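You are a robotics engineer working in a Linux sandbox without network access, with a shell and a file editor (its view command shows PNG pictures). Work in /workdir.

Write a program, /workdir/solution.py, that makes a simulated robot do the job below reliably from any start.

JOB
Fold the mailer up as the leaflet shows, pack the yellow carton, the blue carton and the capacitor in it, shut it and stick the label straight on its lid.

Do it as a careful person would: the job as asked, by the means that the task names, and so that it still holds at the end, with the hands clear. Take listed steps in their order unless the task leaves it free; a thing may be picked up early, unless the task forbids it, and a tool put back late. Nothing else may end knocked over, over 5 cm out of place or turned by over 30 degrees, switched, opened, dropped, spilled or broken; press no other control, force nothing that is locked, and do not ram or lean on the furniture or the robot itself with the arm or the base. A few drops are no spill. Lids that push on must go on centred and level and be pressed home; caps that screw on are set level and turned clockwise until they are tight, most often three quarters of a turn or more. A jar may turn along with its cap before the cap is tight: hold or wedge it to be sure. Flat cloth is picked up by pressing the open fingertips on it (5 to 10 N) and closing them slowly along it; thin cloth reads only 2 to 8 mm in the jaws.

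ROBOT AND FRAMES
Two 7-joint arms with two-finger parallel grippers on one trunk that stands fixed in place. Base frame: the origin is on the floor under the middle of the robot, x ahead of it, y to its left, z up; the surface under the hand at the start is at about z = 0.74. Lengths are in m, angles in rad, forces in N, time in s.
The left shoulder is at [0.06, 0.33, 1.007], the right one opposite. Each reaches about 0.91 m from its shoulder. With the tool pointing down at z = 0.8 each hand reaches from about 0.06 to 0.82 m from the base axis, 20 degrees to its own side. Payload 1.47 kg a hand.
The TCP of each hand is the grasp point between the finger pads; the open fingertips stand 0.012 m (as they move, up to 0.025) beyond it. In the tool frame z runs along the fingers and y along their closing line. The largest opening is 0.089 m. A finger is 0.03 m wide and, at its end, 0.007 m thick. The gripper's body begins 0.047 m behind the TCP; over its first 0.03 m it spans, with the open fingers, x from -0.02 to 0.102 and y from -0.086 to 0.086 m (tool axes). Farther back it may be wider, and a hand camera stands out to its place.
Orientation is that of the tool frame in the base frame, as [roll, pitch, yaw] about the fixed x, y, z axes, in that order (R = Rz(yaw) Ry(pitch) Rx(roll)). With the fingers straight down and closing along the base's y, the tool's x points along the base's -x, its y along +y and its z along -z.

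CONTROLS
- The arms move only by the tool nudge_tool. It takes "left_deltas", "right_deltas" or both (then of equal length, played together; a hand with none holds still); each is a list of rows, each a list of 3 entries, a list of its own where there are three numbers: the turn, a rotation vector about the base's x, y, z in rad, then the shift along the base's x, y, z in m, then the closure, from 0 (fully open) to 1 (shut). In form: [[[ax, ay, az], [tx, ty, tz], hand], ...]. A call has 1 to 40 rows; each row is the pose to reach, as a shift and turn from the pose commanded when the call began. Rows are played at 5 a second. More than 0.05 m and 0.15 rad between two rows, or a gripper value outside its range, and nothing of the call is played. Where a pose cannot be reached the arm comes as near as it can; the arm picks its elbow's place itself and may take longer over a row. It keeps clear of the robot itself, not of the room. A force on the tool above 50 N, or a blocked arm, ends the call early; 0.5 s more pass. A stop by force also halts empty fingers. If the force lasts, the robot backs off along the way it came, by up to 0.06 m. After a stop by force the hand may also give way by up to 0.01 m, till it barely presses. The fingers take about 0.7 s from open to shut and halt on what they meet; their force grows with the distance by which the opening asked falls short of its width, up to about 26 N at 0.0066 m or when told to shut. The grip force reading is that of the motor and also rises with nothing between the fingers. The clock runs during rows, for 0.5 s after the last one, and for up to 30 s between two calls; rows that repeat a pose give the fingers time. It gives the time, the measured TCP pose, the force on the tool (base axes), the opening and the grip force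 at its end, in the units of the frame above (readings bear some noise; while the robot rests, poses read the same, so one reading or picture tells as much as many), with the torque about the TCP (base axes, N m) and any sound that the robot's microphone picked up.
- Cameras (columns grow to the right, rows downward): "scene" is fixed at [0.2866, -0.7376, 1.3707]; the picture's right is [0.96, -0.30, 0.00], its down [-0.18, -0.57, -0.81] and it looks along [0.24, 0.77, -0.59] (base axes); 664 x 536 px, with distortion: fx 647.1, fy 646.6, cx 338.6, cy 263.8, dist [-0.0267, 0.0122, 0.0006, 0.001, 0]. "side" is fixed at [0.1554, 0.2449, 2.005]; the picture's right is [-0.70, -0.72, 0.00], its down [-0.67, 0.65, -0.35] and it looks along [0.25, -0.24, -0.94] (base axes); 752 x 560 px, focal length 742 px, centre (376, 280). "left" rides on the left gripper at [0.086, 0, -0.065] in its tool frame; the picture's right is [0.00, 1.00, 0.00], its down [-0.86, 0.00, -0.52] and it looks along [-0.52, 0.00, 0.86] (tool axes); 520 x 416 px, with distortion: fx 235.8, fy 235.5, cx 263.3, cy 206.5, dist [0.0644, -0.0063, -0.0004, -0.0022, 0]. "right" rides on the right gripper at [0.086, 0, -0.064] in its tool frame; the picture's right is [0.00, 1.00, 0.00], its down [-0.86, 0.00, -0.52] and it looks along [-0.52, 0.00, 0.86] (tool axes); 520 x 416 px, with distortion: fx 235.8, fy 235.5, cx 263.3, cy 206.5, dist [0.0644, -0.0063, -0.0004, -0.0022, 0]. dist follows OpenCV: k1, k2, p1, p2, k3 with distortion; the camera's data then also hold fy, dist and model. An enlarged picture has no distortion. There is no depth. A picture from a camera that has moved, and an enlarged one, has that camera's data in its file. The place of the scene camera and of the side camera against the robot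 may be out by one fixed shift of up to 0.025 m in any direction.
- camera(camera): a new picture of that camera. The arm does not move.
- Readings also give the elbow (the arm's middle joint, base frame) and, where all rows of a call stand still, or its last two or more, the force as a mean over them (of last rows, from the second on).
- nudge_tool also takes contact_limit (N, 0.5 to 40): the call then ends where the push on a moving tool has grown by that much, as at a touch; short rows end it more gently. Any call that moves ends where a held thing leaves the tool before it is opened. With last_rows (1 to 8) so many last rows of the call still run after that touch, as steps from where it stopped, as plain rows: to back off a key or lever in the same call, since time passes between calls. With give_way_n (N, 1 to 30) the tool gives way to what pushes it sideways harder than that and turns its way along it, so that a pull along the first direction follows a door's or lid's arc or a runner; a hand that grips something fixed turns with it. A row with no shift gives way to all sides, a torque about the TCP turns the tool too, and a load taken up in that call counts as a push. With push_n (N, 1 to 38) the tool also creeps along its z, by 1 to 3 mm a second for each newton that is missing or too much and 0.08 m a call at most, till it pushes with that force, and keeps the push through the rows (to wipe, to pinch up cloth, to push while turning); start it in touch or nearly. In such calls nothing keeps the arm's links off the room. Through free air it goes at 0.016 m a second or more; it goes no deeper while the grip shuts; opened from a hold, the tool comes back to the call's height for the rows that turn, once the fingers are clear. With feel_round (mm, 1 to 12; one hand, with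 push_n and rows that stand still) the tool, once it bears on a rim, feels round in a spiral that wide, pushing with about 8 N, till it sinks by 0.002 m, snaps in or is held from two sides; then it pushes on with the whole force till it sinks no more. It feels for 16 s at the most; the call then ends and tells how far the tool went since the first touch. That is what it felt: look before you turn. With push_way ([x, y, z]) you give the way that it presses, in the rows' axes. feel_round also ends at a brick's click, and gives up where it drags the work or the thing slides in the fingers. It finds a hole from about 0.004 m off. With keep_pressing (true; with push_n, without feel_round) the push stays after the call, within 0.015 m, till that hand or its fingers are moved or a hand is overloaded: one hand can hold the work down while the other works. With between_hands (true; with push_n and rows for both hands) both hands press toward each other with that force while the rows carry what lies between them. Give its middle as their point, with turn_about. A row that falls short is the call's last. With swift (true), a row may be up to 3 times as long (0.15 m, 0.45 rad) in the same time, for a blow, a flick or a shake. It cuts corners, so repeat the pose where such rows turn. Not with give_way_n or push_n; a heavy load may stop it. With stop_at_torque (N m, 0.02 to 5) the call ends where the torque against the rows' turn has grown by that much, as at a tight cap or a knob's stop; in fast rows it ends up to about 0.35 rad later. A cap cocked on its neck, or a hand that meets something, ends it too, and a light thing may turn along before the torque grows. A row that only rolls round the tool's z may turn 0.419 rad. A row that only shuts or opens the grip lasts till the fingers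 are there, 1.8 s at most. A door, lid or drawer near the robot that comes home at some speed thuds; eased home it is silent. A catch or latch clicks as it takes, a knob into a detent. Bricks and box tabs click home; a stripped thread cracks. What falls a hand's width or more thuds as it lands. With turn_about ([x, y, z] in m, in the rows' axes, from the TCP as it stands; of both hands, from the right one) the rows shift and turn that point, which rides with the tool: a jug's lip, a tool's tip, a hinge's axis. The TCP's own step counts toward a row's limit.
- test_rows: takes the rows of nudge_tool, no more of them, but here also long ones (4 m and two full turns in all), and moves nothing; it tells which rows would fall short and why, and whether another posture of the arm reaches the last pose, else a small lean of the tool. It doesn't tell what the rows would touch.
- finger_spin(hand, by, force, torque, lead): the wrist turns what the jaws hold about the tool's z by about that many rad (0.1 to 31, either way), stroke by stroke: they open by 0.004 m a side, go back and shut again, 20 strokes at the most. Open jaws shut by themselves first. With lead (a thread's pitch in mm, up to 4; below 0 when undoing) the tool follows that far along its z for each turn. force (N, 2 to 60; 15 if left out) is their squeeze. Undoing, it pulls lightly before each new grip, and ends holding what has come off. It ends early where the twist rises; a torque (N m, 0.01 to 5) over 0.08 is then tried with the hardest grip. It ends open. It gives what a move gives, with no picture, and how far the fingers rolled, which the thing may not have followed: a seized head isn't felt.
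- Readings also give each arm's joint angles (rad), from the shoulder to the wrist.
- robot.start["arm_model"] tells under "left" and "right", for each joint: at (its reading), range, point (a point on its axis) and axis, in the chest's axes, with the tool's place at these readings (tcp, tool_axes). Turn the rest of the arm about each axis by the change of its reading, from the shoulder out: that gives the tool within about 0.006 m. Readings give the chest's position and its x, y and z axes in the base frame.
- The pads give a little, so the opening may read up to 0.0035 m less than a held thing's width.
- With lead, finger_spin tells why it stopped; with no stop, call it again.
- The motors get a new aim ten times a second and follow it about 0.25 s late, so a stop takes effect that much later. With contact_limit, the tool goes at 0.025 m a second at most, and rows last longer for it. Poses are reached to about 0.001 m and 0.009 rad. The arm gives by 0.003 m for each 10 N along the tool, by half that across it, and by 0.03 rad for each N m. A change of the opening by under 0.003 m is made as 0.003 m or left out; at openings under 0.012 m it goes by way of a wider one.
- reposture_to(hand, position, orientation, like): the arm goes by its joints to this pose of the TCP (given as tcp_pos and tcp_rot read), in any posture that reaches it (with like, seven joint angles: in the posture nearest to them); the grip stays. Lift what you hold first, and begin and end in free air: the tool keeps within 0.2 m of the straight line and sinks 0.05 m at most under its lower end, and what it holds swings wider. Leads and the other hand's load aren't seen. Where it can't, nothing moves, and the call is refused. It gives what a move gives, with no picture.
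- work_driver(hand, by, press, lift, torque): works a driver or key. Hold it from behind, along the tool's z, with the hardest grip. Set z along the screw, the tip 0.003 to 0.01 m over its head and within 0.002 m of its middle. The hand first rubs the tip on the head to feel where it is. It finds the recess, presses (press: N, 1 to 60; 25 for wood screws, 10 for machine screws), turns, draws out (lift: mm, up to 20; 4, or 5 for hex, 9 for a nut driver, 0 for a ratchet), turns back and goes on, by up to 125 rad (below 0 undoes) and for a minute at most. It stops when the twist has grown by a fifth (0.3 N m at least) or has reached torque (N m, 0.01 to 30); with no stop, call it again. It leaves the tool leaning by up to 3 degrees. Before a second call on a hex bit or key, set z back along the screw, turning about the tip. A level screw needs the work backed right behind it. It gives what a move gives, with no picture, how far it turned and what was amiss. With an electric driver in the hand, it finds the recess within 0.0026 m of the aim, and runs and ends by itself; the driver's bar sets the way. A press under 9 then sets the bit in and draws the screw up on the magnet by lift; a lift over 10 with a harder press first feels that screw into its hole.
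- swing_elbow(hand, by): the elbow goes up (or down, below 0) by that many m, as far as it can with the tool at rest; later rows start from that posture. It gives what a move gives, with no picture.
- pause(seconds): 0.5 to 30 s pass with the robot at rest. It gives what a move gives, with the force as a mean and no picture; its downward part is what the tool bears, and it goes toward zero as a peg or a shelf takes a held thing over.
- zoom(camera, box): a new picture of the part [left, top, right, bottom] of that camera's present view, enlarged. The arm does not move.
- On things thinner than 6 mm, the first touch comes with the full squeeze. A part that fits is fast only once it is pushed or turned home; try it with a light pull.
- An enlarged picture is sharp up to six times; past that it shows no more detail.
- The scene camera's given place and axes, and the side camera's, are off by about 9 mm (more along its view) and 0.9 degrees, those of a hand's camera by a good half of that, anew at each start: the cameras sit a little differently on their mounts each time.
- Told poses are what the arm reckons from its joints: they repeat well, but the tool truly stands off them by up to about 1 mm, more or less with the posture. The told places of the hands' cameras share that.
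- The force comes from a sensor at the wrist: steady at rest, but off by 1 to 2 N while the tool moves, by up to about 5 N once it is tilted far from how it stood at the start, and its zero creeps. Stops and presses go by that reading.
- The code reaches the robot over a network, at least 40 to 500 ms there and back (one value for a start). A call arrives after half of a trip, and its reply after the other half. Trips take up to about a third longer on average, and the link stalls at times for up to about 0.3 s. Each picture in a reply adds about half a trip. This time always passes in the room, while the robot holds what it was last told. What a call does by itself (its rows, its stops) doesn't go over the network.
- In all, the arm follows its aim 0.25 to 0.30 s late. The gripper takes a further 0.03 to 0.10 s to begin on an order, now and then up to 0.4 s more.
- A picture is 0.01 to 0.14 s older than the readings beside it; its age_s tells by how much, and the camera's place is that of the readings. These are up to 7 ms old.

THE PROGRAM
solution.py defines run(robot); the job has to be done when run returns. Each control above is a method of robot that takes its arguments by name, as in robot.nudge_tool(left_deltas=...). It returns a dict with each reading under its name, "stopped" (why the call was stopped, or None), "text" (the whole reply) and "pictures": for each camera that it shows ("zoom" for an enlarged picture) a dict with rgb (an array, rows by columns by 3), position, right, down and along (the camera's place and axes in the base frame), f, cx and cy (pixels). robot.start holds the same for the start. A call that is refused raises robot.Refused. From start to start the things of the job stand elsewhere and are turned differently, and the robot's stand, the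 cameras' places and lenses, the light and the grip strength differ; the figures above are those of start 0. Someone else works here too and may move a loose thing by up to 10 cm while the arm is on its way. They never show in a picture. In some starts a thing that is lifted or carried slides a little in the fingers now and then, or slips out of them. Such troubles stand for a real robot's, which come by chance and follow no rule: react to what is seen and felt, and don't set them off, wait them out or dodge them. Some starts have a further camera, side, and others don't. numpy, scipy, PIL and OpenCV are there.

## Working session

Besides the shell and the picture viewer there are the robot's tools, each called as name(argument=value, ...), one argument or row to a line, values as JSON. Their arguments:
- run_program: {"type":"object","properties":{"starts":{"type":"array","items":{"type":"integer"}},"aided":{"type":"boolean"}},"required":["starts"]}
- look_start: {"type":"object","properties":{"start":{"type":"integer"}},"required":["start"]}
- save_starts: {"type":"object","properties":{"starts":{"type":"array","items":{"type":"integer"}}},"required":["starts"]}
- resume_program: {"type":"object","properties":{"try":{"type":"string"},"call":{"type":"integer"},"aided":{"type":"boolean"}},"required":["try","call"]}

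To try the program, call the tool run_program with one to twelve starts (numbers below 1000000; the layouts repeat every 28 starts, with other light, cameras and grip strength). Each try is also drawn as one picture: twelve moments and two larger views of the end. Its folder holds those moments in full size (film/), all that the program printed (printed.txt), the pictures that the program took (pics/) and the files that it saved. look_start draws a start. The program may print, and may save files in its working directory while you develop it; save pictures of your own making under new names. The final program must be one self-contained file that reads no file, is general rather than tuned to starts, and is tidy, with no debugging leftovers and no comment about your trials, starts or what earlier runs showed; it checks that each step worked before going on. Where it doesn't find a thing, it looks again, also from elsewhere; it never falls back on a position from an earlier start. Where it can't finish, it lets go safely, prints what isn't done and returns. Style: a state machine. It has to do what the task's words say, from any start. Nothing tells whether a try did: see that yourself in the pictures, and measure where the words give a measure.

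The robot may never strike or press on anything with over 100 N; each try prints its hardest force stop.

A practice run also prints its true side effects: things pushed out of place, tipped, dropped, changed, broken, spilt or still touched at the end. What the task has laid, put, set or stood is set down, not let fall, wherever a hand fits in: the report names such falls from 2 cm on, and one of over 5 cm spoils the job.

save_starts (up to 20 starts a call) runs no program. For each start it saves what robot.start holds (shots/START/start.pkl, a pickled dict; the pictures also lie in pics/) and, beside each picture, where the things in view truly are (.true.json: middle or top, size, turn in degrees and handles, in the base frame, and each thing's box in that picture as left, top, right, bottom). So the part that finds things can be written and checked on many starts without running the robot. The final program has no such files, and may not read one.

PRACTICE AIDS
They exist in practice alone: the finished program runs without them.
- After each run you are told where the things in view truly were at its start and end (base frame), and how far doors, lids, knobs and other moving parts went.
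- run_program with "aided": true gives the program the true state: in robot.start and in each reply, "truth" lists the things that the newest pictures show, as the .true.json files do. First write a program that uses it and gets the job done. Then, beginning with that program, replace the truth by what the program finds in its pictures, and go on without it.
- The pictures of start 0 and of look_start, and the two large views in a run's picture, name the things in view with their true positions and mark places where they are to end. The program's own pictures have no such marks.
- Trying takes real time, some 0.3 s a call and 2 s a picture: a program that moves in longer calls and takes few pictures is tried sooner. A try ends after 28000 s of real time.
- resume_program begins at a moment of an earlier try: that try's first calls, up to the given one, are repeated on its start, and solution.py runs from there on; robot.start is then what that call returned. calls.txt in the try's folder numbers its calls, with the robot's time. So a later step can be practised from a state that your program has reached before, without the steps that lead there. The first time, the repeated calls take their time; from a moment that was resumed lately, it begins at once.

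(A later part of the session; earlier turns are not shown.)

```bash
cd /workdir && cat dev/harness.py dev/build.py dev/l.sh && cat dev/plan.py
```

```text
# ================================================================ development harness (not part of the final program)
import pickle, time, os, sys, traceback
from PIL import Image
LOG = open('log.txt', 'w')
def fmt(x):
    if isinstance(x, np.ndarray): return '[' + ','.join('%.1f' % v for v in x.ravel()).replace('.0', '') + ']'
    return '%.2f' % x if isinstance(x, (float, np.floating)) else str(x)
def log(*a): print(*map(fmt, a), file=LOG, flush=True)
_print = print
def print(*a, **k):
    if k: return _print(*a, **k)
    log('!!', *a); _print(*[str(x)[:110] for x in a])
NAMES = {'front wall': 'front', 'back wall': 'back', 'tuck flap': 'tuck', 'outer wall': 'outer', 'wall top': 'top', 'inner wall': 'inner', 'lid wing': 'wing'}
def true_name(n):
    n = n[7:]
    for k, v in NAMES.items(): n = n.replace(k, v)
    return n
def short(n): return n.replace('left ', 'L').replace('right ', 'R').replace('front ear', 'fe').replace('back ear', 'be').replace('front', 'F').replace('back', 'B').replace('outer', 'out').replace('inner', 'in').replace('wing', 'w')
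class Proxy:
    def __init__(s, robot): s._r = robot; s.calls = 0; s.T = {}; s.fresh = {}; s.time = 0; s.shots = []; s.take(robot.start)
    def take(s, z):
        s.time = z.get('time', s.time); s.fresh = {t['name']: t for t in z.get('truth', [])}; s.T.update(s.fresh)
    def __getattr__(s, k):
        f = getattr(s._r, k)
        if k in ('start', 'Refused'): return f
        def g(**kw):
            s.calls += 1; z = f(**kw); s.take(z); return z
        return g
G = {}
def true_frame(n):
    t = G['r'].T.get(n)
    return t and Frame(1000 * t['centre'][0], 1000 * t['centre'][1], t['yaw'])
def true_angles(T): return {true_name(n): t['now'] for n, t in T.items() if 'now' in t}
def off(F, n, m=360):
    t = true_frame(n)
    return np.r_[t.local(F.origin)[:2], (F.yaw - t.yaw + m / 2) % m - m / 2] if t else ''
def dump(tag, obj):
    G['n'] = G.get('n', 0) + 1
    pickle.dump(obj, open('d%04d_%s.pkl' % (G['r'].calls, tag), 'wb'))
_shoot = Eyes.shoot
def shoot(self, hand, solids=None, margin=30.0):
    r = G['r']; zoom = r._r.zoom; got = {}
    v = _shoot(self, hand, solids, margin)
    return v
_init = View.__init__
def vinit(self, shot, hand, poses, error):
    self.raw = ({k: shot[k] for k in ('position', 'right', 'down', 'along', 'f', 'cx', 'cy')}, cv2.imencode('.jpg', shot['rgb'], [1, 97])[1], hand, {h: vars(p) for h, p in poses.items()})
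    _init(self, shot, hand, poses, error)
View.__init__ = vinit
def raw(views): return [(*v.raw, v.error) for v in views]
_fm = fit_mailer
def fit_mailer(views, mailer, slack, creases=()):
    t0 = time.process_time(); seen, fit = _fm(views, mailer, slack, creases); T = G['r'].T; A = true_angles(T)
    dump('mailer', dict(views=raw(views), frame=frame_values(mailer.frame), angles=mailer.angles, slack=slack, creases=creases, T=T))
    show = [n for n in creases if creases[n] > 5 or abs(seen.angles[n] - A.get(n, seen.angles[n])) > 5]
    log('  look', G['r'].calls, ''.join(v.hand[0] for v in views), 'sup', fit.support, 'err', off(seen.frame, 'mailer'), *['%s=%.0f/%.0f' % (short(n), seen.angles[n], A.get(n, np.nan)) for n in show], 'moved', np.r_[mailer.frame.local(seen.frame.origin)[:2], wrap(seen.frame.yaw - mailer.frame.yaw)])
    return seen, fit
_fi = fit_item
def fit_item(views, name, item, slack):
    seen, fit = _fi(views, name, item, slack)
    dump('item', dict(views=raw(views), name=name, frame=frame_values(item.frame) + [item.frame.origin[2]], size=item.size, slack=slack, T=G['r'].T))
    log('  item', G['r'].calls, name[:4], 'sup', fit.support, 'err', off(seen.frame, name, 90 if name[0] == 'b' else 180))
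    return seen, fit
_fl = fit_laid_label
def fit_laid_label(view, place, raised):
    fit = _fl(view, place, raised); t = true_frame('label')
    dump('laid', dict(views=raw([view]), frame=frame_values(place) + [place.origin[2]], raised=raised, T=G['r'].T))
    log('  laid', G['r'].calls, 'sup', fit.support, fit.values, 'true', np.r_[place.local(t.origin)[:2], wrap(t.yaw - place.yaw)] if t else '')
    return fit
_cal = calibrate
def calibrate(views, mailer):
    b, E, fit = _cal(views, mailer); dump('survey', dict(views=raw(views), T=G['r'].T)); log('  cal sup', fit.support, 'err', off(b.frame, 'mailer'), *E.values())
    return b, E, fit
_att = Arms.attempt
def attempt(self, paths, *a, **k):
    out = _att(self, paths, *a, **k); r = self.reply; job = G['job']
    F = job.mailer.frame if job.mailer else job.place
    notes = [l[:170] for l in r['text'].split('\n') if 'heard' in l]
    where = [f.name for f in traceback.extract_stack() if f.name not in ('attempt', 'move', 'run', 'enter', 'enter2', '<module>', 'travel', '<lambda>')][-1]
    line = [G['r'].calls, 't%.0f' % r['time'], where]
    for h in HANDS:
        if h in paths or h in self.bearing:
            line += [h[0], F.local(self.measured(h).about(self.aim[h].point).at), self.force(h) @ F.axes, 'g%.1f' % self.gap(h), 'J' + fmt(np.round(np.degrees(r[h + '_joint angles'])))]
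    A = true_angles(G['r'].fresh); last = G.setdefault('A', {})
    ch = {n: v for n, v in A.items() if abs(v - last.get(n, 0)) >= 2}; last.update(ch)
    line += ['|'] + ['%s=%.0f' % (short(n), v) for n, v in ch.items()]
    if 'mailer' in G['r'].fresh:
        e = -off(F, 'mailer')
        if np.abs(e).max() > 1.5: line += ['M', e]
    if 'label' in G['r'].fresh and 'label' in where:
        t = G['r'].fresh['label']; line += ['LAB', F.local(1000 * np.array(t['centre'])), 'yaw%.0f' % (t['yaw'] - F.yaw), 'tilt', t.get('tilt')]
    bad = out[0] or any('short' in n for n in notes)
    log('  *' if bad else '  .', *line, (out[0] or '').replace('out of reach, approached as far as the arm can','').replace('; the commanded pose is now the measured one','')[:150], *notes)
    return out
Arms.attempt = attempt
_rp = Arms.reposture
def reposture(self, hand, pose, elbow=0):
    q0 = self.reply[hand + '_joint angles']; t0 = G['r'].time; _rp(self, hand, pose, elbow)
    log('  . repo', G['r'].calls, hand[0], elbow, np.round(np.degrees(q0)), np.round(np.degrees(self.reply[hand + '_joint angles'])), '%.1fs' % (G['r'].time - t0))
Arms.reposture = reposture
def pack_state(job):
    P = lambda p: vars(p)
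    FV = lambda f: [*frame_values(f), f.origin[2]]
    return dict(aim={h: P(p) for h, p in job.arms.aim.items()}, bearing=job.arms.bearing, reply={k: v for k, v in job.arms.reply.items() if k != 'pictures'},
                eyes=(job.eyes.errors, job.eyes.mounts), place=FV(job.place), mailer=job.mailer and (FV(job.mailer.frame), job.mailer.angles), table=job.table and vars(job.table),
                label=job.label and (FV(job.label.frame), job.label.size), items={n: (FV(i.frame), i.size) for n, i in job.items.items()}, hold=job.hold, calls=G['r'].calls, T=G['r'].T,
                extra={k: v for k, v in vars(job).items() if isinstance(v, (bool, int, float, str, set, list))})
def unpack_state(S, robot):
    job = Job.__new__(Job); job.robot = robot; job.working = (); job.unsure = False; vars(job).update(S['extra'])
    a = job.arms = Arms.__new__(Arms); a.robot = robot; a.reply = S['reply']; a.bearing = S['bearing']; a.clicks = 0; a.aim = {h: Pose(**p) for h, p in S['aim'].items()}
    e = job.eyes = Eyes.__new__(Eyes); e.robot = robot; e.arms = a; e.errors, e.mounts = S['eyes']
    job.place = Frame(*S['place']); job.mailer = S['mailer'] and Mailer(Frame(*S['mailer'][0]), S['mailer'][1]); job.hold = S['hold']
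    job.table = None
    if S['table']: job.table = Table.__new__(Table); vars(job.table).update(S['table'])
    job.label = S['label'] and Item(Frame(*S['label'][0]), S['label'][1]); job.items = {n: Item(Frame(*f), z) for n, (f, z) in S['items'].items()}
    robot.calls = S['calls']; robot.T = {**S['T'], **robot.T}
    return job
class Halt(BaseException): pass
_enter = Job.enter
def enter2(self, state):
    pickle.dump(pack_state(self), open('state_%s_%d.pkl' % (state.replace(' ', '_'), G['r'].calls), 'wb'))
    log('==', state, 'call', G['r'].calls, 't%.0f' % G['r'].time, 'real%.0f' % (time.time() - G['t0']), 'J', *[np.round(np.degrees(self.arms.reply[h + '_joint angles'])) for h in HANDS], *(['place', np.array(frame_values(self.place)), 'edge', self.table.edge] if state == 'align' else []))
    if state == STOP: raise Halt
    _enter(self, state)
Job.enter = enter2
_wd = Job.withdraw
def withdraw(self):
    G['fails'] = G.get('fails', 0) + 1
    if G['fails'] > MAXFAIL: raise Halt
    _wd(self)
Job.withdraw = withdraw
def run(robot):
    r = G['r'] = Proxy(robot); G['t0'] = time.time()
    job = G['job'] = unpack_state(pickle.loads(RESUME), r) if RESUME else Job(r)
    try: job.run(FIRST)
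    except Halt: pass
    except Exception: log(traceback.format_exc()); _print(traceback.format_exc()[-500:])
    log('== end call', r.calls, 't%.0f' % r.time, 'real%.0f' % (time.time() - G['t0']))
#!/usr/bin/env python3
"""build.py [final] [stop=STATE] [fails=N] [resume=path/state_NAME_CALL.pkl] -> solution.py"""
import sys,os,base64,zlib
os.chdir('/workdir'); o=dict(a.split('=',1) if '=' in a else (a,1) for a in sys.argv[1:])
s=''.join(open('dev/%s.py'%f).read() for f in ('motion','model','vision','plan','folds','job'))
if 'final' not in o:
    first,blob='survey','None'
    if 'resume' in o:
        first=o.get('first') or ' '.join(os.path.basename(o['resume'])[:-4].split('_')[1:-1])
        blob='__import__("zlib").decompress(__import__("base64").b64decode(%r))'%base64.b64encode(zlib.compress(open(o['resume'],'rb').read())).decode()
    s+=open('dev/harness.py').read()+'\nSTOP=%r; MAXFAIL=%d; FIRST=%r\nRESUME=%s\n'%(o.get('stop'),int(o.get('fails',0)),first,blob)
    if 'patch' in o: s+=open(o['patch']).read()
open('solution.py','w').write(s); compile(s,'solution.py','exec'); print(len(s.split('\n')),'lines')
#!/bin/bash
# l.sh [-v] [run-prefix] : logs of the last run_program call (-v: with every move); FROM=regex, TO=regex limit the range
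cd /workdir; V='^  \. '; [ "$1" = -v ] && { V='^zzz'; shift; }
E=\$; [ -n "$TO" ] && E="/$TO/"; p=${1:-$(ls runs | tail -1 | cut -d_ -f1)}
for d in runs/$p $( [ -d runs/$p ] || echo runs/$p* ); do [ -d $d ] || continue; echo "### $d"; sed -n "/${FROM:-.}/,$E p" $d/log.txt 2>/dev/null | grep -av "$V" | grep -av "${X:-^zzz}" | sed -E "${JJ:+s/zzz//;#}s/ J\[[-0-9,]*\]//g" | cut -c1-${W:-230} | tail -n ${N:-200}; done; date +%T


# ---------------------------------------------------------------- room on the table
MIDDLE = np.array([0.0, 45.0, 0.0])
FRONT_EDGE = np.array([-30.0, -HALF_V - WALL, 0.0])
BLANK = [panel[3] for panel in PANELS.values()]
# Where the hands pass below the top of an item, and below the top of the feeder, while they fold.
LOW_WORK = [rectangle(560, 80), rectangle(70, 70, -100, 225)]
HIGH_WORK = [rectangle(680, 170, 0, -28), rectangle(520, 60, 0, 80), rectangle(160, 110, -155, 222)]
# Points of the blank on which a fingertip can drag it.
HANDLES = np.array([(s * u, v, CARD) for s in (-1, 1) for u, v in
                    ((182, 20), (182, -20), (104, -78), (104, 78), (98, 168), (35, 238), (50, -85))])


def probe_points(outlines):
    """Points along the border of these outlines and, more thinly, inside them."""
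    mask = cv2.morphologyEx(stamp(outlines, 0, 400), cv2.MORPH_CLOSE, disc(3))
    border = max(cv2.findContours(mask, cv2.RETR_EXTERNAL, cv2.CHAIN_APPROX_NONE)[0], key=len)[::7, 0, ::-1]
    inside = 18 * np.argwhere(cv2.erode(mask, disc(6))[::18, ::18])
    corners = cv2.convexHull(np.vstack(outlines).astype(np.float32))[:, 0]
    return np.vstack([(np.vstack([border, inside]) - len(mask) // 2) * CELL, corners])


def spread(places, points):
    """Points of the mailer's frame on the table, for an array of places (x, y, yaw)."""
    c, s = cos(places[..., 2:]), sin(places[..., 2:])
    u, v = np.asarray(points, float)[:, :2].T
    return np.stack([places[..., :1] + c * u - s * v, places[..., 1:2] + s * u + c * v], axis=-1)


def cells_of(outlines, places):
    """The cells of the table's grid that these outlines cover at any of these places."""
    return paint([(points - GRID[0, 0])[:, ::-1] / CELL for outline in outlines
                  for points in spread(np.reshape(places, (-1, 3)), outline)], GRID.shape[:2]) > 0


def distance_to(cells):
    return np.minimum(cv2.distanceTransform((~cells).astype(np.uint8), cv2.DIST_L2, 5), 500) * CELL


def lookup(field, points):
    index = np.clip(np.round((points[..., :2] - GRID[0, 0]) / CELL).astype(int), 0, np.array(field.shape) - 1)
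    return field[index[..., 0], index[..., 1]]


def lack(value, wanted):
    return np.maximum(wanted - value, 0)


def footprint(items):
    cells = np.zeros(GRID.shape[:2], bool)
    for item in items:
        cells |= cells_of([rectangle(*item.size[:2])], frame_values(item.frame))
    return cells


def drag_lean(hand, points):
    """How far a dragging hand leans toward its shoulder: far out for reach, close by not at all, to keep the wrist bent."""
    return np.clip((np.linalg.norm((points - shoulder(hand))[..., :2], axis=-1) - 440) / 9, -6, 22)


def hand_outline(lean, gap):
    """Points round a hand as seen from above, x toward its camera, to which side it leans."""
    body = gap / 2 + 44
    points = [(0, gap / 2 + 12, 0), (-16, body, 60), (16, body, 60), (-37, 50, 80), (37, 50, 80), (0, 50, 140),
              (-55, 17, 120), (-45, 30, 210), (45, 30, 210), (70, 20, 100), (106, 20, 83), (106, 20, 118)]
    return np.array([(x * cos(lean) + z * sin(lean), s * y) for x, y, z in points for s in (-1, 1)])


def detours(first, last, spots):
    """Ways from one place (x, y, turn) to another by each of these spots, turning on the way or on the spot."""
    swing, share = last[2] - first[2], np.linspace(0, 1, 7)[1:, None]
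    for early, late in ((0.5, 0.5), (0.0, 1.0)):
        a, b = (np.c_[spots, np.full(len(spots), first[2] + k * swing)][:, None] for k in (early, late))
        turning = np.linspace(0, 1, 2 + int(abs(swing) * (late - early) / 8))[1:, None]
        length = np.linalg.norm(spots - first[:2], axis=1) + np.linalg.norm(spots - last[:2], axis=1) + 50 * late
        yield length, np.concatenate([first + (a - first) * share, a + (b - a) * turning, b + (last - b) * share], axis=1)


class Table:
    """What is known of the free room on the table."""

    def __init__(self, edge, clutter, label):
        self.edge = edge
        feeder = cells_of([FEEDER, LABEL], frame_values(label.frame))
        clutter = clutter & (GRID[..., 0] > edge + 20) & (distance_to(feeder) > 45)
        _, parts, stats, _ = cv2.connectedComponentsWithStats(clutter.astype(np.uint8))
        self.room = distance_to(clutter & (stats[parts, cv2.CC_STAT_AREA] > 250) | feeder)

    def work_place(self, mailer, items):
        """Where to fold: facing the robot, on the table, within reach and with room for the hands."""
        places = np.stack(np.meshgrid(np.arange(self.edge + 60, 640, 8), np.arange(-150, 300, 10),
                                      np.arange(-120, -50, 3)), axis=-1).reshape(-1, 3).astype(float)
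        x, y, yaw = places.T
        askew = np.abs(yaw + 90 - 0.9 * np.degrees(np.arctan2(y, x)))
        cost = 1.2 * askew + 3 * lack(4, askew) + 0.1 * np.abs(y)
        cost += 4 * lack(np.abs(spread(places, [FRONT_EDGE])[:, 0, 0] - self.edge - 3), 20)
        cost += 0.6 * lack(x, 490) + 0.1 * lack(490, x) + 0.03 * np.hypot(*(places[:, :2] - mailer.frame.origin[:2]).T)
        room = lookup(self.room, spread(places, probe_points(BLANK + HIGH_WORK)))
        cost += 3 * lack(room.min(1), 16) + 50 * (room == 0).sum(1)
        cost += 3 * lack(spread(places, [(-86, -52), (86, -52), (165, -20)])[..., 0].min(1), self.edge + 20)
        for hand, point, lean in (('left', (-62, 226), (-45, -5)), ('right', (18, 85), (28, 0))):
            tip = np.c_[spread(places, [point])[:, 0], np.full(len(x), TABLE_Z + 15)]
            pointing = Pose(UP, 0, lean).axes[:, 2]
            pointing = np.c_[spread(places * [0, 0, 1], [pointing])[:, 0], np.full(len(x), pointing[2])]
            cost += 3 * overreach(hand, tip, pointing)
        taken = distance_to(stamp(BLANK + LOW_WORK, 0, 400) > 0)
        for item in items:
            way = item.frame.origin[:2] - places[:, :2]
            local = np.c_[way[:, 0] * cos(yaw) + way[:, 1] * sin(yaw), way[:, 1] * cos(yaw) - way[:, 0] * sin(yaw)]
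            cost += 5 * (lookup(taken, local + 400 + GRID[0, 0]) < 50)
        return Frame(*places[cost.argmin()])

    def route(self, start, goal, items):
        """Places through which to drag the blank: to some spot, round on that spot, and on to the goal."""
        first, last = (np.r_[frame.world(MIDDLE)[:2], frame.yaw] for frame in (start, goal))
        spots = np.vstack([(first[:2] + last[:2]) / 2, GRID[::4, ::4].reshape(-1, 2)])
        spots = spots[(spots[:, 0] > self.edge + 90) & (spots[:, 0] < 700) & (lookup(self.room, spots) > 150)]
        outline, item_room = probe_points(BLANK) - MIDDLE[:2], distance_to(footprint(items))
        allowed = min(14, lookup(self.room, spread(first, outline)).min())
        best, short = (np.inf, None), wrap(last[2] - first[2])
        for swing in [short] + [short - 360 * np.sign(short)] * int(abs(short) > 120):
            for length, ways in detours(first, np.r_[last[:2], first[2] + swing], spots):
                points = spread(ways, outline)
                room = lookup(self.room, points)
                cost = 0.5 * abs(swing) + 0.2 * length + 4 * lack(room, allowed).max(2).sum(1) + 50 * (room == 0).sum((1, 2))
                cost += 0.03 * lack(points[..., 0], self.edge - 30).max(2).sum(1)
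                cost += 0.3 * lack(lookup(item_room, points), 15).max(2).sum(1)
                if cost.min() < best[0]:
                    best = cost.min(), np.vstack([first, ways[cost.argmin()]])
        way = best[1]
        length = np.r_[0, np.cumsum(np.linalg.norm(np.diff(way, axis=0) * [1, 1, 3], axis=1) + 1e-6)]
        way = np.array([np.interp(np.linspace(0, length[-1], 2 + int(length[-1] / 10)), length, w) for w in way.T]).T
        return np.c_[spread(way, [-MIDDLE])[:, 0], way[:, 2]]

    def stroke(self, route):
        """Poses of both hands that drag the blank along as much of its route as one hold allows."""
        points = spread(route, HANDLES)
        points = np.dstack([points, np.full(points.shape[:2], TABLE_Z + CARD)])
        usable = {}
        for hand, s in SIDES.items():
            way, lean = heading(hand, points), drag_lean(hand, points)
            pointing = np.dstack([cos(way) * sin(lean), sin(way) * sin(lean), -cos(lean)])
            camera = points[..., :2] + 90 * np.dstack([cos(way - s * 105), sin(way - s * 105)])
            usable[hand] = ((points[..., 0] > self.edge + 12) & (overreach(hand, points, pointing) == 0)
                            & (lookup(self.room, points - 75 * pointing) > 62)
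                            & (lookup(self.room, points) > 25) & (lookup(self.room, camera) > 25))
        apart = points[:, :, None] - points[:, None]
        good = usable['left'][:, :, None] & usable['right'][:, None] & (apart[..., 1] > 150)
        steps = np.cumprod(good, axis=0).sum(0)
        pair = np.unravel_index(np.argmax(steps + np.linalg.norm(apart[0], axis=-1) / 150 * (steps > 1)), steps.shape)
        if steps[pair] < 2:
            raise Setback('the hands find no hold by which to drag the blank')
        stroke = {}
        for hand, k in zip(HANDS, pair):
            track = points[:steps[pair], k]
            way, lean = heading(hand, track.mean(0)), drag_lean(hand, track)
            stroke[hand] = [Pose(p, way - 90 * SIDES[hand], (-a * cos(way), -a * sin(way))) for p, a in zip(track, lean)]
        return stroke

    def parking_place(self, hand, taken, others, near):
        """A free spot for an item, easy to reach and close to `near`."""
        spots = np.dstack([GRID, np.full(GRID.shape[:2], TABLE_Z + 8)])
        cost = np.linalg.norm(GRID - near[:2], axis=2) + 30 * lack(distance_to(taken), 58)
        cost += 20 * lack(self.room, 62) + 20 * lack(GRID[..., 0], self.edge + 45)
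        cost += 15 * lack(distance_to(footprint(others)), 62) + 10 * overreach(hand, spots + (spots - shoulder(hand)) * [0.04, 0.04, 0], -UP)
        return spots[np.unravel_index(cost.argmin(), cost.shape)]

    def carry_way(self, hand, start, end, tall_room):
        """Poses that take a held item low over the table to the place and spin of `end`."""
        first, last = (np.r_[pose.at[:2], pose.spin] for pose in (start, end))
        lean = start.lean @ (cos(start.spin), sin(start.spin))
        spots = np.vstack([(first + last)[:2] / 2, GRID[::4, ::4].reshape(-1, 2)])
        best = np.inf, None
        for length, ways in detours(first, last, spots[np.linalg.norm(spots - spots[0], axis=1) < 280]):
            tips = np.dstack([ways[..., :2], np.full(ways.shape[:2], start.at[2])])
            pointing = -np.dstack([sin(lean) * cos(ways[..., 2]), sin(lean) * sin(ways[..., 2]), 0 * tips[..., 0] + cos(lean)])
            trouble = 3 * lack(lookup(tall_room, spread(ways, hand_outline(lean, start.gap))), 25).max(2)
            trouble += lack(lookup(self.room, ways), 50) + lack(ways[..., 0], self.edge + 35) + overreach(hand, tips, pointing)
            cost = 0.1 * length + trouble.sum(1) + 5 * trouble.max(1)
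            if cost.min() < best[0]:
                best = cost.min(), ways[cost.argmin()]
        return [start.but(at=(x, y, start.at[2]), spin=spin, lean=(lean * cos(spin), lean * sin(spin))) for x, y, spin in best[1]]

    def grasp(self, hand, item, others, tall_room, for_packing):
        """The cost and pose of the best grasp of an item, and whether it can go into the mailer like that."""
        options, item_room = [], distance_to(footprint(others))
        for quarter in range(4):
            width = item.size[1 - quarter % 2]
            middle = heading(hand, item.frame.origin)
            spin = middle + wrap(item.frame.yaw + 90 * quarter - middle)
            place = np.r_[item.frame.origin[:2], spin]
            fingers = spread(place, rectangle(20, width + 28))
            for lean in (PACK_LEAN, 20, 0, -20, -38, 35):
                pose = Pose(item.frame.world((0, 0, 5 + 15 * abs(sin(lean)))), spin,
                            lean * np.array([cos(spin), sin(spin)]), width + 16)
                outline = spread(place, hand_outline(lean, pose.gap))
                packable = width <= min(item.size[:2]) + 1 and lean in (PACK_LEAN, 20)
                cost = 0.1 * abs(lean - PACK_LEAN) + 0.02 * abs(spin - middle) + 3 * lack(168, abs(spin - middle))
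                cost += 0.1 * width + 0.03 * np.linalg.norm(pose.at - shoulder(hand))
                cost += 3 * overreach(hand, pose.at, pose.axes[:, 2]) + 4 * lack(lookup(item_room, fingers).min(), 12)
                cost += 3 * lack(lookup(self.room, fingers).min(), 20) + 4 * lack(lookup(tall_room, outline).min(), 22)
                cost += 2 * lack(lookup(self.room, outline).min(), 10) * (lean > 20)
                options.append((cost + 25 * (for_packing and not packable), pose, packable))
        return min(options, key=lambda option: option[0])
```

```bash
cd /workdir && cat dev/vision.py
```

```text
# ---------------------------------------------------------------- pictures
CAMERA_SLACK = np.array([5.0, 5.0, 8.0, 0.8, 0.8, 0.8])
CELL = 4.0
GRID = np.stack(np.meshgrid(np.arange(100, 1000, CELL), np.arange(-700, 800, CELL), indexing='ij'), axis=-1)
IN_REACH = (np.abs(GRID - [520, 0]) < [370, 620]).all(2)


def hand_solids(pose, own):
    """Boxes round a hand, a little too large; `own` leaves out what lies behind the hand's own camera."""
    half, finger = pose.gap / 2, 22 if own else 18
    boxes = [(-finger, finger, half + 18, -25, tip_reach(pose.gap) + 5), (-25, 25, half + 56, -70, -22)]
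    if not own:
        boxes += [(-58, 42, half + 56, -160, -50), (30, 106, 22, -100, -52), (-60, 60, 60, -330, -150)]
    return [pose.tcp + np.array([(x, y, z) for x in (x0, x1) for y in (-w, w) for z in (z0, z1)]) @ pose.axes.T
            for x0, x1, w, z0, z1 in boxes]


def paint(polygons, shape):
    """A mask of the convex hulls of these point sets, given as (column, row)."""
    mask = np.zeros(shape, np.uint8)
    for points in polygons:
        cv2.fillConvexPoly(mask, cv2.convexHull(np.round(np.clip(points, -9e3, 9e3) * 16).astype(np.int32)), 1, shift=4)
    return mask


def sample(image, points, outside=0.0):
    points = np.asarray(points, np.float32)
    return cv2.remap(image, points[..., 0], points[..., 1], cv2.INTER_LINEAR, borderValue=outside)


def disc(radius):
    return cv2.getStructuringElement(cv2.MORPH_ELLIPSE, (2 * int(radius) + 1,) * 2)


def ramp(value, low, high):
    return np.clip((value - low) / (high - low), 0, 1).astype(np.float32)


class View:
    """A picture from a hand's camera, balanced so that the table is grey and of brightness 1."""

    def __init__(self, shot, hand, poses, error):
        self.hand, self.poses = hand, poses
        self.told = 1000 * np.array(shot['position']), np.array([shot[k] for k in ('right', 'down', 'along')]).T
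        self.f, self.centre = shot['f'], np.array([shot['cx'], shot['cy']])
        rgb = cv2.GaussianBlur(shot['rgb'].astype(np.float32), (0, 0), 0.7) + 6
        self.shape = rgb.shape[:2]
        pixels = rgb[::5, ::5].reshape(-1, 3)
        pixels = pixels[pixels[:, 1] > np.median(pixels[:, 1]) / 2]
        hues, grey = np.log(pixels[:, [0, 2]] / pixels[:, 1:2]), np.zeros(2)
        for width in (0.12, 0.09, 0.07, 0.05, 0.04, 0.04):
            weight = np.exp(-np.minimum(((hues - grey) ** 2).sum(1) / width ** 2, 50))
            grey = weight @ hues / weight.sum()
        rgb /= np.exp([grey[0], 0, grey[1]]) * np.median(pixels[weight >= 0.3 * weight.max(), 1])
        self.bright, self.warm = rgb.mean(2), np.log(rgb[..., 0] / rgb[..., 2])
        self.green = np.log(rgb[..., 1] ** 2 / (rgb[..., 0] * rgb[..., 2]))
        self.correct(error)

    def correct(self, error):
        """Take in how the camera sits off its told place, and mask the hands."""
        self.error = error
        hands = [self.project(s) for hand, pose in self.poses.items() for s in hand_solids(pose, hand == self.hand)
                 if self.to_camera(s)[:, 2].max() > 20]
        self.seen = 1 - paint(hands, self.shape).astype(np.float32)

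    def to_camera(self, points, error=None):
        error = self.error if error is None else error
        return ((points - self.told[0]) @ self.told[1] - error[:3]) @ turn(error[3:])

    def project(self, points, error=None):
        p = self.to_camera(points, error)
        return self.centre + self.f * p[..., :2] / np.maximum(p[..., 2:], 10)

    def tint(self, thing):
        """How much each pixel looks like that thing, from 0 to 1."""
        if thing == 'mailer':
            return ramp(self.warm, 0.02, 0.23) * ramp(self.warm, 0.52, 0.42)
        if thing == 'label':
            white = cv2.morphologyEx(self.bright, cv2.MORPH_CLOSE, disc(3))
            return ramp(white, 1.0, 1.45) * ramp(self.warm, 0.25, 0.1)
        if thing == 'capacitor':
            dark = cv2.morphologyEx(self.bright, cv2.MORPH_OPEN, disc(3))
            return ramp(dark, 0.9, 0.5) * ramp(self.warm, -0.35, -0.2) * ramp(self.warm, 0.22, 0.1)
        mask = ramp(self.warm, 0.28, 0.55) if thing == 'yellow carton' else ramp(self.warm, -0.1, -0.5)
        return cv2.morphologyEx(mask, cv2.MORPH_CLOSE, disc(2))

    def ground(self, image, height):
        """An image laid on the table's grid at this height, and how well the view sees each cell."""
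        points = np.dstack([GRID, np.full(GRID.shape[:2], TABLE_Z + height)])
        rays, pixels = points - self.told[0], self.project(points)
        steep = (rays[..., 2] ** 2 / (rays ** 2).sum(2)) ** 2
        return sample(image, pixels), (sample(self.seen, pixels) > 0.99) * steep


def mosaic(views, images, height):
    layers = [view.ground(image, height) for view, image in zip(views, images)]
    weight = sum(w for _, w in layers)
    return (sum(image * w for image, w in layers) / np.maximum(weight, 1e-6)).astype(np.float32), weight > 0


def best_match(score, kernel_at, yaws, allowed=True):
    """The place and turn at which a kernel, given for each turn, fits a map of the table best."""
    best = -np.inf, None
    for yaw in yaws:
        match = cv2.filter2D(score, -1, kernel_at(yaw).astype(np.float32), borderType=cv2.BORDER_CONSTANT)
        match = np.where(allowed, match, -9)
        cell = np.unravel_index(match.argmax(), match.shape)
        if match[cell] > best[0]:
            best = match[cell], Frame(*GRID[cell], yaw)
    return best


def stamp(outlines, yaw, radius):
    """A square mask of outlines, turned round its middle, in the cells of the table's grid."""
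    middle = int(radius / CELL)
    return paint([(np.array(o) @ yaw_matrix(yaw)[:2, :2].T)[:, ::-1] / CELL + middle for o in outlines],
                 (2 * middle + 1,) * 2)


def contrast_kernel(outlines, yaw, radius, ring_weight):
    inside = stamp(outlines, yaw, radius)
    ring = cv2.dilate(inside, disc(6)) - cv2.dilate(inside, disc(3))
    return inside / inside.sum() - ring_weight * ring / ring.sum()


class Fit:
    """Fits convex solids to the silhouette that a thing has in some views.

    image_of(values) gives, for each view, the solids' corners in the picture. The values start at
    `start` and are believed to lie within about `slack` of it.
    """

    def __init__(self, thing, views, image_of, start, slack):
        self.views, self.image_of = views, image_of
        self.tints = [view.tint(thing) for view in views]
        self.gains = [cv2.resize((2 * tint - 1) * view.seen, None, fx=0.5, fy=0.5, interpolation=cv2.INTER_AREA)
                      for view, tint in zip(views, self.tints)]
        self.start, self.slack = np.array(start, float), np.array(slack, float)
        self.values, self.support = self.start.copy(), 0.0

    def overlap(self, values):
        area = sum(cv2.mean(gain, mask)[0] * cv2.countNonZero(mask)
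                   for gain, solids in zip(self.gains, self.image_of(values))
                   for mask in [paint([s / 2 - 0.25 for s in solids], gain.shape)])
        return area - 30 * (((values - self.start) / self.slack) ** 2).sum()

    def roam(self):
        """Search widely over the first two values, for each of several choices of the third."""
        found = []
        for third in range(-3, 4):
            steps = np.array([(i, j, third) for i in range(-5, 6) for j in range(-5, 6)])
            self.values = max(self.start + np.pad(steps, ((0, 0), (0, len(self.start) - 3))) * self.slack, key=self.overlap)
            found.append(self.scan((0.3, 0.15)).values)
        self.values = max(found, key=self.overlap)
        return self.scan((0.5, 0.2, 0.1))

    def scan(self, steps=(1.0, 0.5)):
        """Search along one value after the other for the best overlap of areas."""
        for step in steps:
            for k in np.argsort(-self.slack):
                trials = np.tile(self.values, (13, 1))
                trials[:, k] += np.linspace(-3, 3, 13) * step * self.slack[k]
                self.values = max(trials, key=self.overlap)
        return self

    @staticmethod
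    def rim(view, tint, solids, search):
        """Points on the model's silhouette, and how far outside each the picture's own edge lies."""
        corners, mask = np.vstack(solids), paint(solids, view.shape).astype(np.float32)
        offsets = np.cumsum([0] + [len(s) for s in solids])
        hulls = [cv2.convexHull(s.astype(np.float32), returnPoints=False)[:, 0] + k for s, k in zip(solids, offsets)]
        i, j = np.concatenate(hulls), np.concatenate([np.roll(hull, -1) for hull in hulls])
        along = corners[j] - corners[i]
        length = np.linalg.norm(along, axis=1)
        count = np.minimum(length // 4, 200).astype(int)
        edge = np.repeat(np.arange(len(i)), count)
        share = (np.arange(len(edge)) - np.repeat(np.cumsum(count) - count, count) + 0.5) / count[edge]
        normal = along[edge, ::-1] * [1, -1] / length[edge, None]
        point = corners[i[edge]] + along[edge] * share[:, None]
        if not len(edge):
            return i[edge], j[edge], share, normal, point, share, share > 0
        steps = np.arange(-search - 4, search + 4.1, 0.5)
        line = point[:, None] + normal[:, None] * steps[:, None]
        free = sample(mask, point[:, None] + normal[:, None] * np.array([[2.0], [4.0], [7.0]])).max(1) < 0.3
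        free &= sample(view.seen, line[:, np.abs(steps) <= 5]).min(1) > 0.99
        profile = cv2.GaussianBlur(sample(tint, line), (11, 1), 1.6)
        drop = (profile[:, :-6] - profile[:, 6:])[:, 4:-4]
        peak = np.argmax((drop * (1 - 0.3 * (steps[7:-7] / search) ** 2))[:, 1:-1], axis=1) + 1
        a, b, c = (drop[np.arange(len(peak)), peak + k] for k in (-1, 0, 1))
        offset = steps[7:-7][peak] + np.clip(0.25 * (a - c) / np.minimum(a - 2 * b + c, -1e-6), -0.5, 0.5)
        return tuple(x[free] for x in (i[edge], j[edge], share, normal, point, offset, b > 0.25))

    def refine(self, searches=(12, 8, 5, 3, 3)):
        """Gauss-Newton steps on the distances between the model's edges and the picture's."""
        for search in searches:
            now = self.image_of(self.values)
            nudged = [self.image_of(self.values + 0.05 * step) for step in np.eye(len(self.values))]
            rows, offsets, totals = [], [], []
            for k, (view, tint) in enumerate(zip(self.views, self.tints)):
                i, j, share, normal, _, offset, found = self.rim(view, tint, now[k], search)
                rate = (np.array([np.vstack(n[k]) for n in nudged]) - np.vstack(now[k])) / 0.05
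                rate = rate[:, i] * (1 - share[:, None]) + rate[:, j] * share[:, None]
                rows.append((rate * normal).sum(2).T[found])
                offsets.append(offset[found])
                totals.append(max(len(found), 30))
            cuts = np.cumsum([len(o) for o in offsets[:-1]], dtype=int)
            rows, offsets = np.vstack(rows), np.concatenate(offsets)
            step, prior = np.zeros(len(self.values)), np.diag(self.slack ** -2)
            for width in search * np.array([1.0, 0.5, 0.3, 0.3]):
                weight = 0.5 / (1 + ((offsets - rows @ step) / width) ** 2) ** 2
                spread = np.linalg.inv((rows.T * weight) @ rows + prior)
                step = spread @ (rows.T @ (weight * offsets) + prior @ (self.start - self.values))
            self.values = self.values + step
        close = np.split(np.abs(offsets - rows @ step) < 2, cuts)
        self.support = min(part.sum() / total for part, total in zip(close, totals))
        return self


def frame_values(frame):
    return [frame.origin[0], frame.origin[1], frame.yaw]


def fit_mailer(views, mailer, slack, creases=()):
    """The mailer as the views show it. `slack` is for its place and turn; `creases` gives one for each fold."""
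    creases = dict(creases)

    def shape(values):
        angles = {**mailer.angles, **dict(zip(creases, values[3:]))}
        return Mailer(Frame(*values[:3]), {**angles, 'lid': min(angles['lid'], 91.0)})

    def image_of(values):
        solids = shape(values).solids()
        cuts = np.cumsum([len(s) for s in solids[:-1]])
        return [np.split(view.project(np.vstack(solids)), cuts) for view in views]

    fit = Fit('mailer', views, image_of, frame_values(mailer.frame) + [mailer.angles[name] for name in creases],
              [slack, slack, slack / 2, *creases.values()])
    (fit.roam() if slack > 20 else fit.scan()).refine()
    return shape(fit.values), fit


def fit_item(views, name, item, slack):
    def shape(values):
        return Item(Frame(*values, item.frame.origin[2]), item.size)

    fit = Fit(name, views, lambda values: [[view.project(shape(values).solids()[0])] for view in views],
              frame_values(item.frame), [slack, slack, 2 * slack]).scan((1.0, 0.5, 0.25)).refine()
    return shape(fit.values), fit


def fit_laid_label(view, place, raised):
    """Fits a label on the lid whose near end is raised by that much. Its far end counts for no more than itself.

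    The values are its shift across and along its place, its turn, and where its far end is seen.
    """
    def image_of(values):
        u, v, askew, far = values
        corners = np.array([(s * 25.0, *end) for s in (-1, 1) for end in ((v - 34, raised), (far, 0))])
        return [[view.project(place.world(corners @ yaw_matrix(askew).T + (u, 0, 0)))]]

    return Fit('label', [view], image_of, [0, 0, 0, 34 - 1.8 * raised], [6, 6, 6, 8]).scan((1.0, 0.5, 0.25)).refine()


def calibrate(views, mailer):
    """How the hands' cameras sit off their told places, found from views of the flat blank."""
    def image_of(values):
        solids = Mailer(Frame(*values[:3])).solids()
        cuts = np.cumsum([len(s) for s in solids[:-1]])
        errors = dict(zip(HANDS, values[3:].reshape(2, 6)))
        return [np.split(view.project(np.vstack(solids), errors[view.hand]), cuts) for view in views]

    fit = Fit('mailer', views, image_of, frame_values(mailer.frame) + [0] * 12, [10, 10, 5, *CAMERA_SLACK, *CAMERA_SLACK])
    fit.refine((16, 12, 8, 5, 3, 3))
    return Mailer(Frame(*fit.values[:3])), dict(zip(HANDS, fit.values[3:].reshape(2, 6))), fit


def find_blank(views):
    card, _ = mosaic(views, [view.tint('mailer') for view in views], CARD)
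    outlines = [panel[3] for panel in PANELS.values()]
    score, frame = best_match(card, lambda yaw: contrast_kernel(outlines, yaw, 300, 1.0), range(-180, 180, 6))
    return score, Mailer(frame)


def find_item(views, name, allowed):
    size = ITEMS[name]
    tint, _ = mosaic(views, [view.tint(name) for view in views], 0.6 * size[2])
    score, frame = best_match(tint, lambda yaw: contrast_kernel([rectangle(*size[:2])], yaw, 64, 2.0),
                              range(0, 180, 15), allowed)
    return score, Item(frame, size)


def find_label(views):
    """The label is a white patch that sticks out over the front of the dark feeder."""
    bright, known = mosaic(views, [view.bright for view in views], LABEL_HEIGHT)

    def kernel(yaw):
        label = stamp([LABEL], yaw, 140)
        feeder = stamp([FEEDER], yaw, 140) * (1 - cv2.dilate(label, disc(2)))
        return label / label.sum() - feeder / feeder.sum()

    score, frame = best_match(np.where(known, np.clip(bright, 0.6, 1.5) - 1, 0).astype(np.float32), kernel, range(-180, 180, 8))
    return score, Item(Frame(*frame_values(frame), TABLE_Z + LABEL_HEIGHT), (50.0, 68.0, 0.0))


def find_table_edge(views, nearest_thing):
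    """The table's near edge: the long straight step in brightness or colour across the robot's front."""
    steps = []
    for view in views:
        layers = [view.ground(image, 0.0) for image in (np.log(view.bright), 2 * view.warm)]
        seen = cv2.erode((layers[0][1] > 0).astype(np.uint8), disc(2)) > 0
        seen &= np.abs(GRID[..., 1]) < 450
        step = sum(np.abs(np.gradient(cv2.blur(image, (5, 1)), axis=0)) for image, _ in layers)
        steps.append([np.percentile(row[ok], 35) if ok.sum() > 100 else 0.0 for row, ok in zip(step, seen)])
    strength = np.max(steps, axis=0) * (GRID[:, 0, 0] < nearest_thing)
    if strength.max() < 0.03:
        return GRID[np.nonzero(strength)[0].min(), 0, 0]
    return GRID[np.nonzero(strength > 0.3 * strength.max())[0].max(), 0, 0] - CELL


def find_clutter(views, things):
    """Cells of the table that no view shows to be bare, or to be covered by one of these solids only."""
    bare = np.zeros(GRID.shape[:2], bool)
    for view in views:
        level = cv2.GaussianBlur(np.log(view.bright), (0, 0), 0.8)
        slope = np.hypot(*np.gradient(level))
        hue = cv2.GaussianBlur(np.dstack([view.warm, view.green]), (0, 0), 1.5)
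        odd = (slope > 0.03) | (np.linalg.norm(hue, axis=2) > 0.12) | (view.bright < 0.5)
        known = cv2.dilate(paint([view.project(solid) for solid in things], view.shape), disc(5))
        odd, weight = view.ground((odd & (known == 0) & (view.seen > 0)).astype(np.float32), 0.0)
        odd = cv2.morphologyEx((odd > 0.5).astype(np.uint8), cv2.MORPH_CLOSE, disc(7))
        bare |= (odd == 0) & (weight > 0.08)
    return ~bare


class Eyes:
    """Takes pictures with the hands' cameras."""

    def __init__(self, robot, arms):
        self.robot, self.arms = robot, arms
        self.errors = {hand: np.zeros(6) for hand in HANDS}
        self.mounts = {}
        for hand in HANDS:
            shot, pose = robot.camera(camera=hand)['pictures'][hand], arms.measured(hand)
            self.mounts[hand] = ((1000 * np.array(shot['position']) - pose.tcp) @ pose.axes,
                                 pose.axes.T @ np.array([shot[k] for k in ('right', 'down', 'along')]).T,
                                 shot['f'], np.array([shot['cx'], shot['cy']]), np.array(shot['rgb'].shape[1::-1]))

    def aimed(self, hand, target, tilt, distance, spin, gap=0.0):
        """The pose in which the camera looks at a target, past the fingers, from `tilt` off the vertical."""
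        place, axes = self.mounts[hand][:2]
        ray = unit(axes[:, 2] - 0.2 * axes[:, 1])
        lean = np.asarray(tilt) + np.degrees(np.arcsin(ray[0])) * np.array([cos(spin), sin(spin)])
        return Pose(target, spin, lean, gap, place + distance * ray - UP * tip_reach(gap)).about((0, 0, 0))

    def shoot(self, hand, solids=None, margin=30.0):
        """A picture, enlarged to show these solids with a margin round them."""
        place, axes, f, centre, size = self.mounts[hand]
        poses = {h: self.arms.measured(h) for h in HANDS}
        low, high = np.zeros(2), size
        if solids is not None:
            points = ((np.vstack(solids) - poses[hand].tcp) @ poses[hand].axes - place) @ axes
            depth = np.maximum(points[:, 2:], 50)
            pixels, border = centre + f * points[:, :2] / depth, f * margin / depth
            low = np.clip((pixels - border).min(0), 0, size - 90)
            high = np.clip((pixels + border).max(0), low + 90, size)
        shot = self.robot.zoom(camera=hand, box=[int(x) for x in (*low, *high)])['pictures']['zoom']
        return View(shot, hand, poses, self.errors[hand])
```

```bash
cd /workdir && python3 dev/build.py fails=2 && nproc && free -g
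```

```text
1982 lines
2
               total        used        free      shared  buff/cache   available
Mem:               3           0           3           0           0           3
Swap:              0           0           0
```

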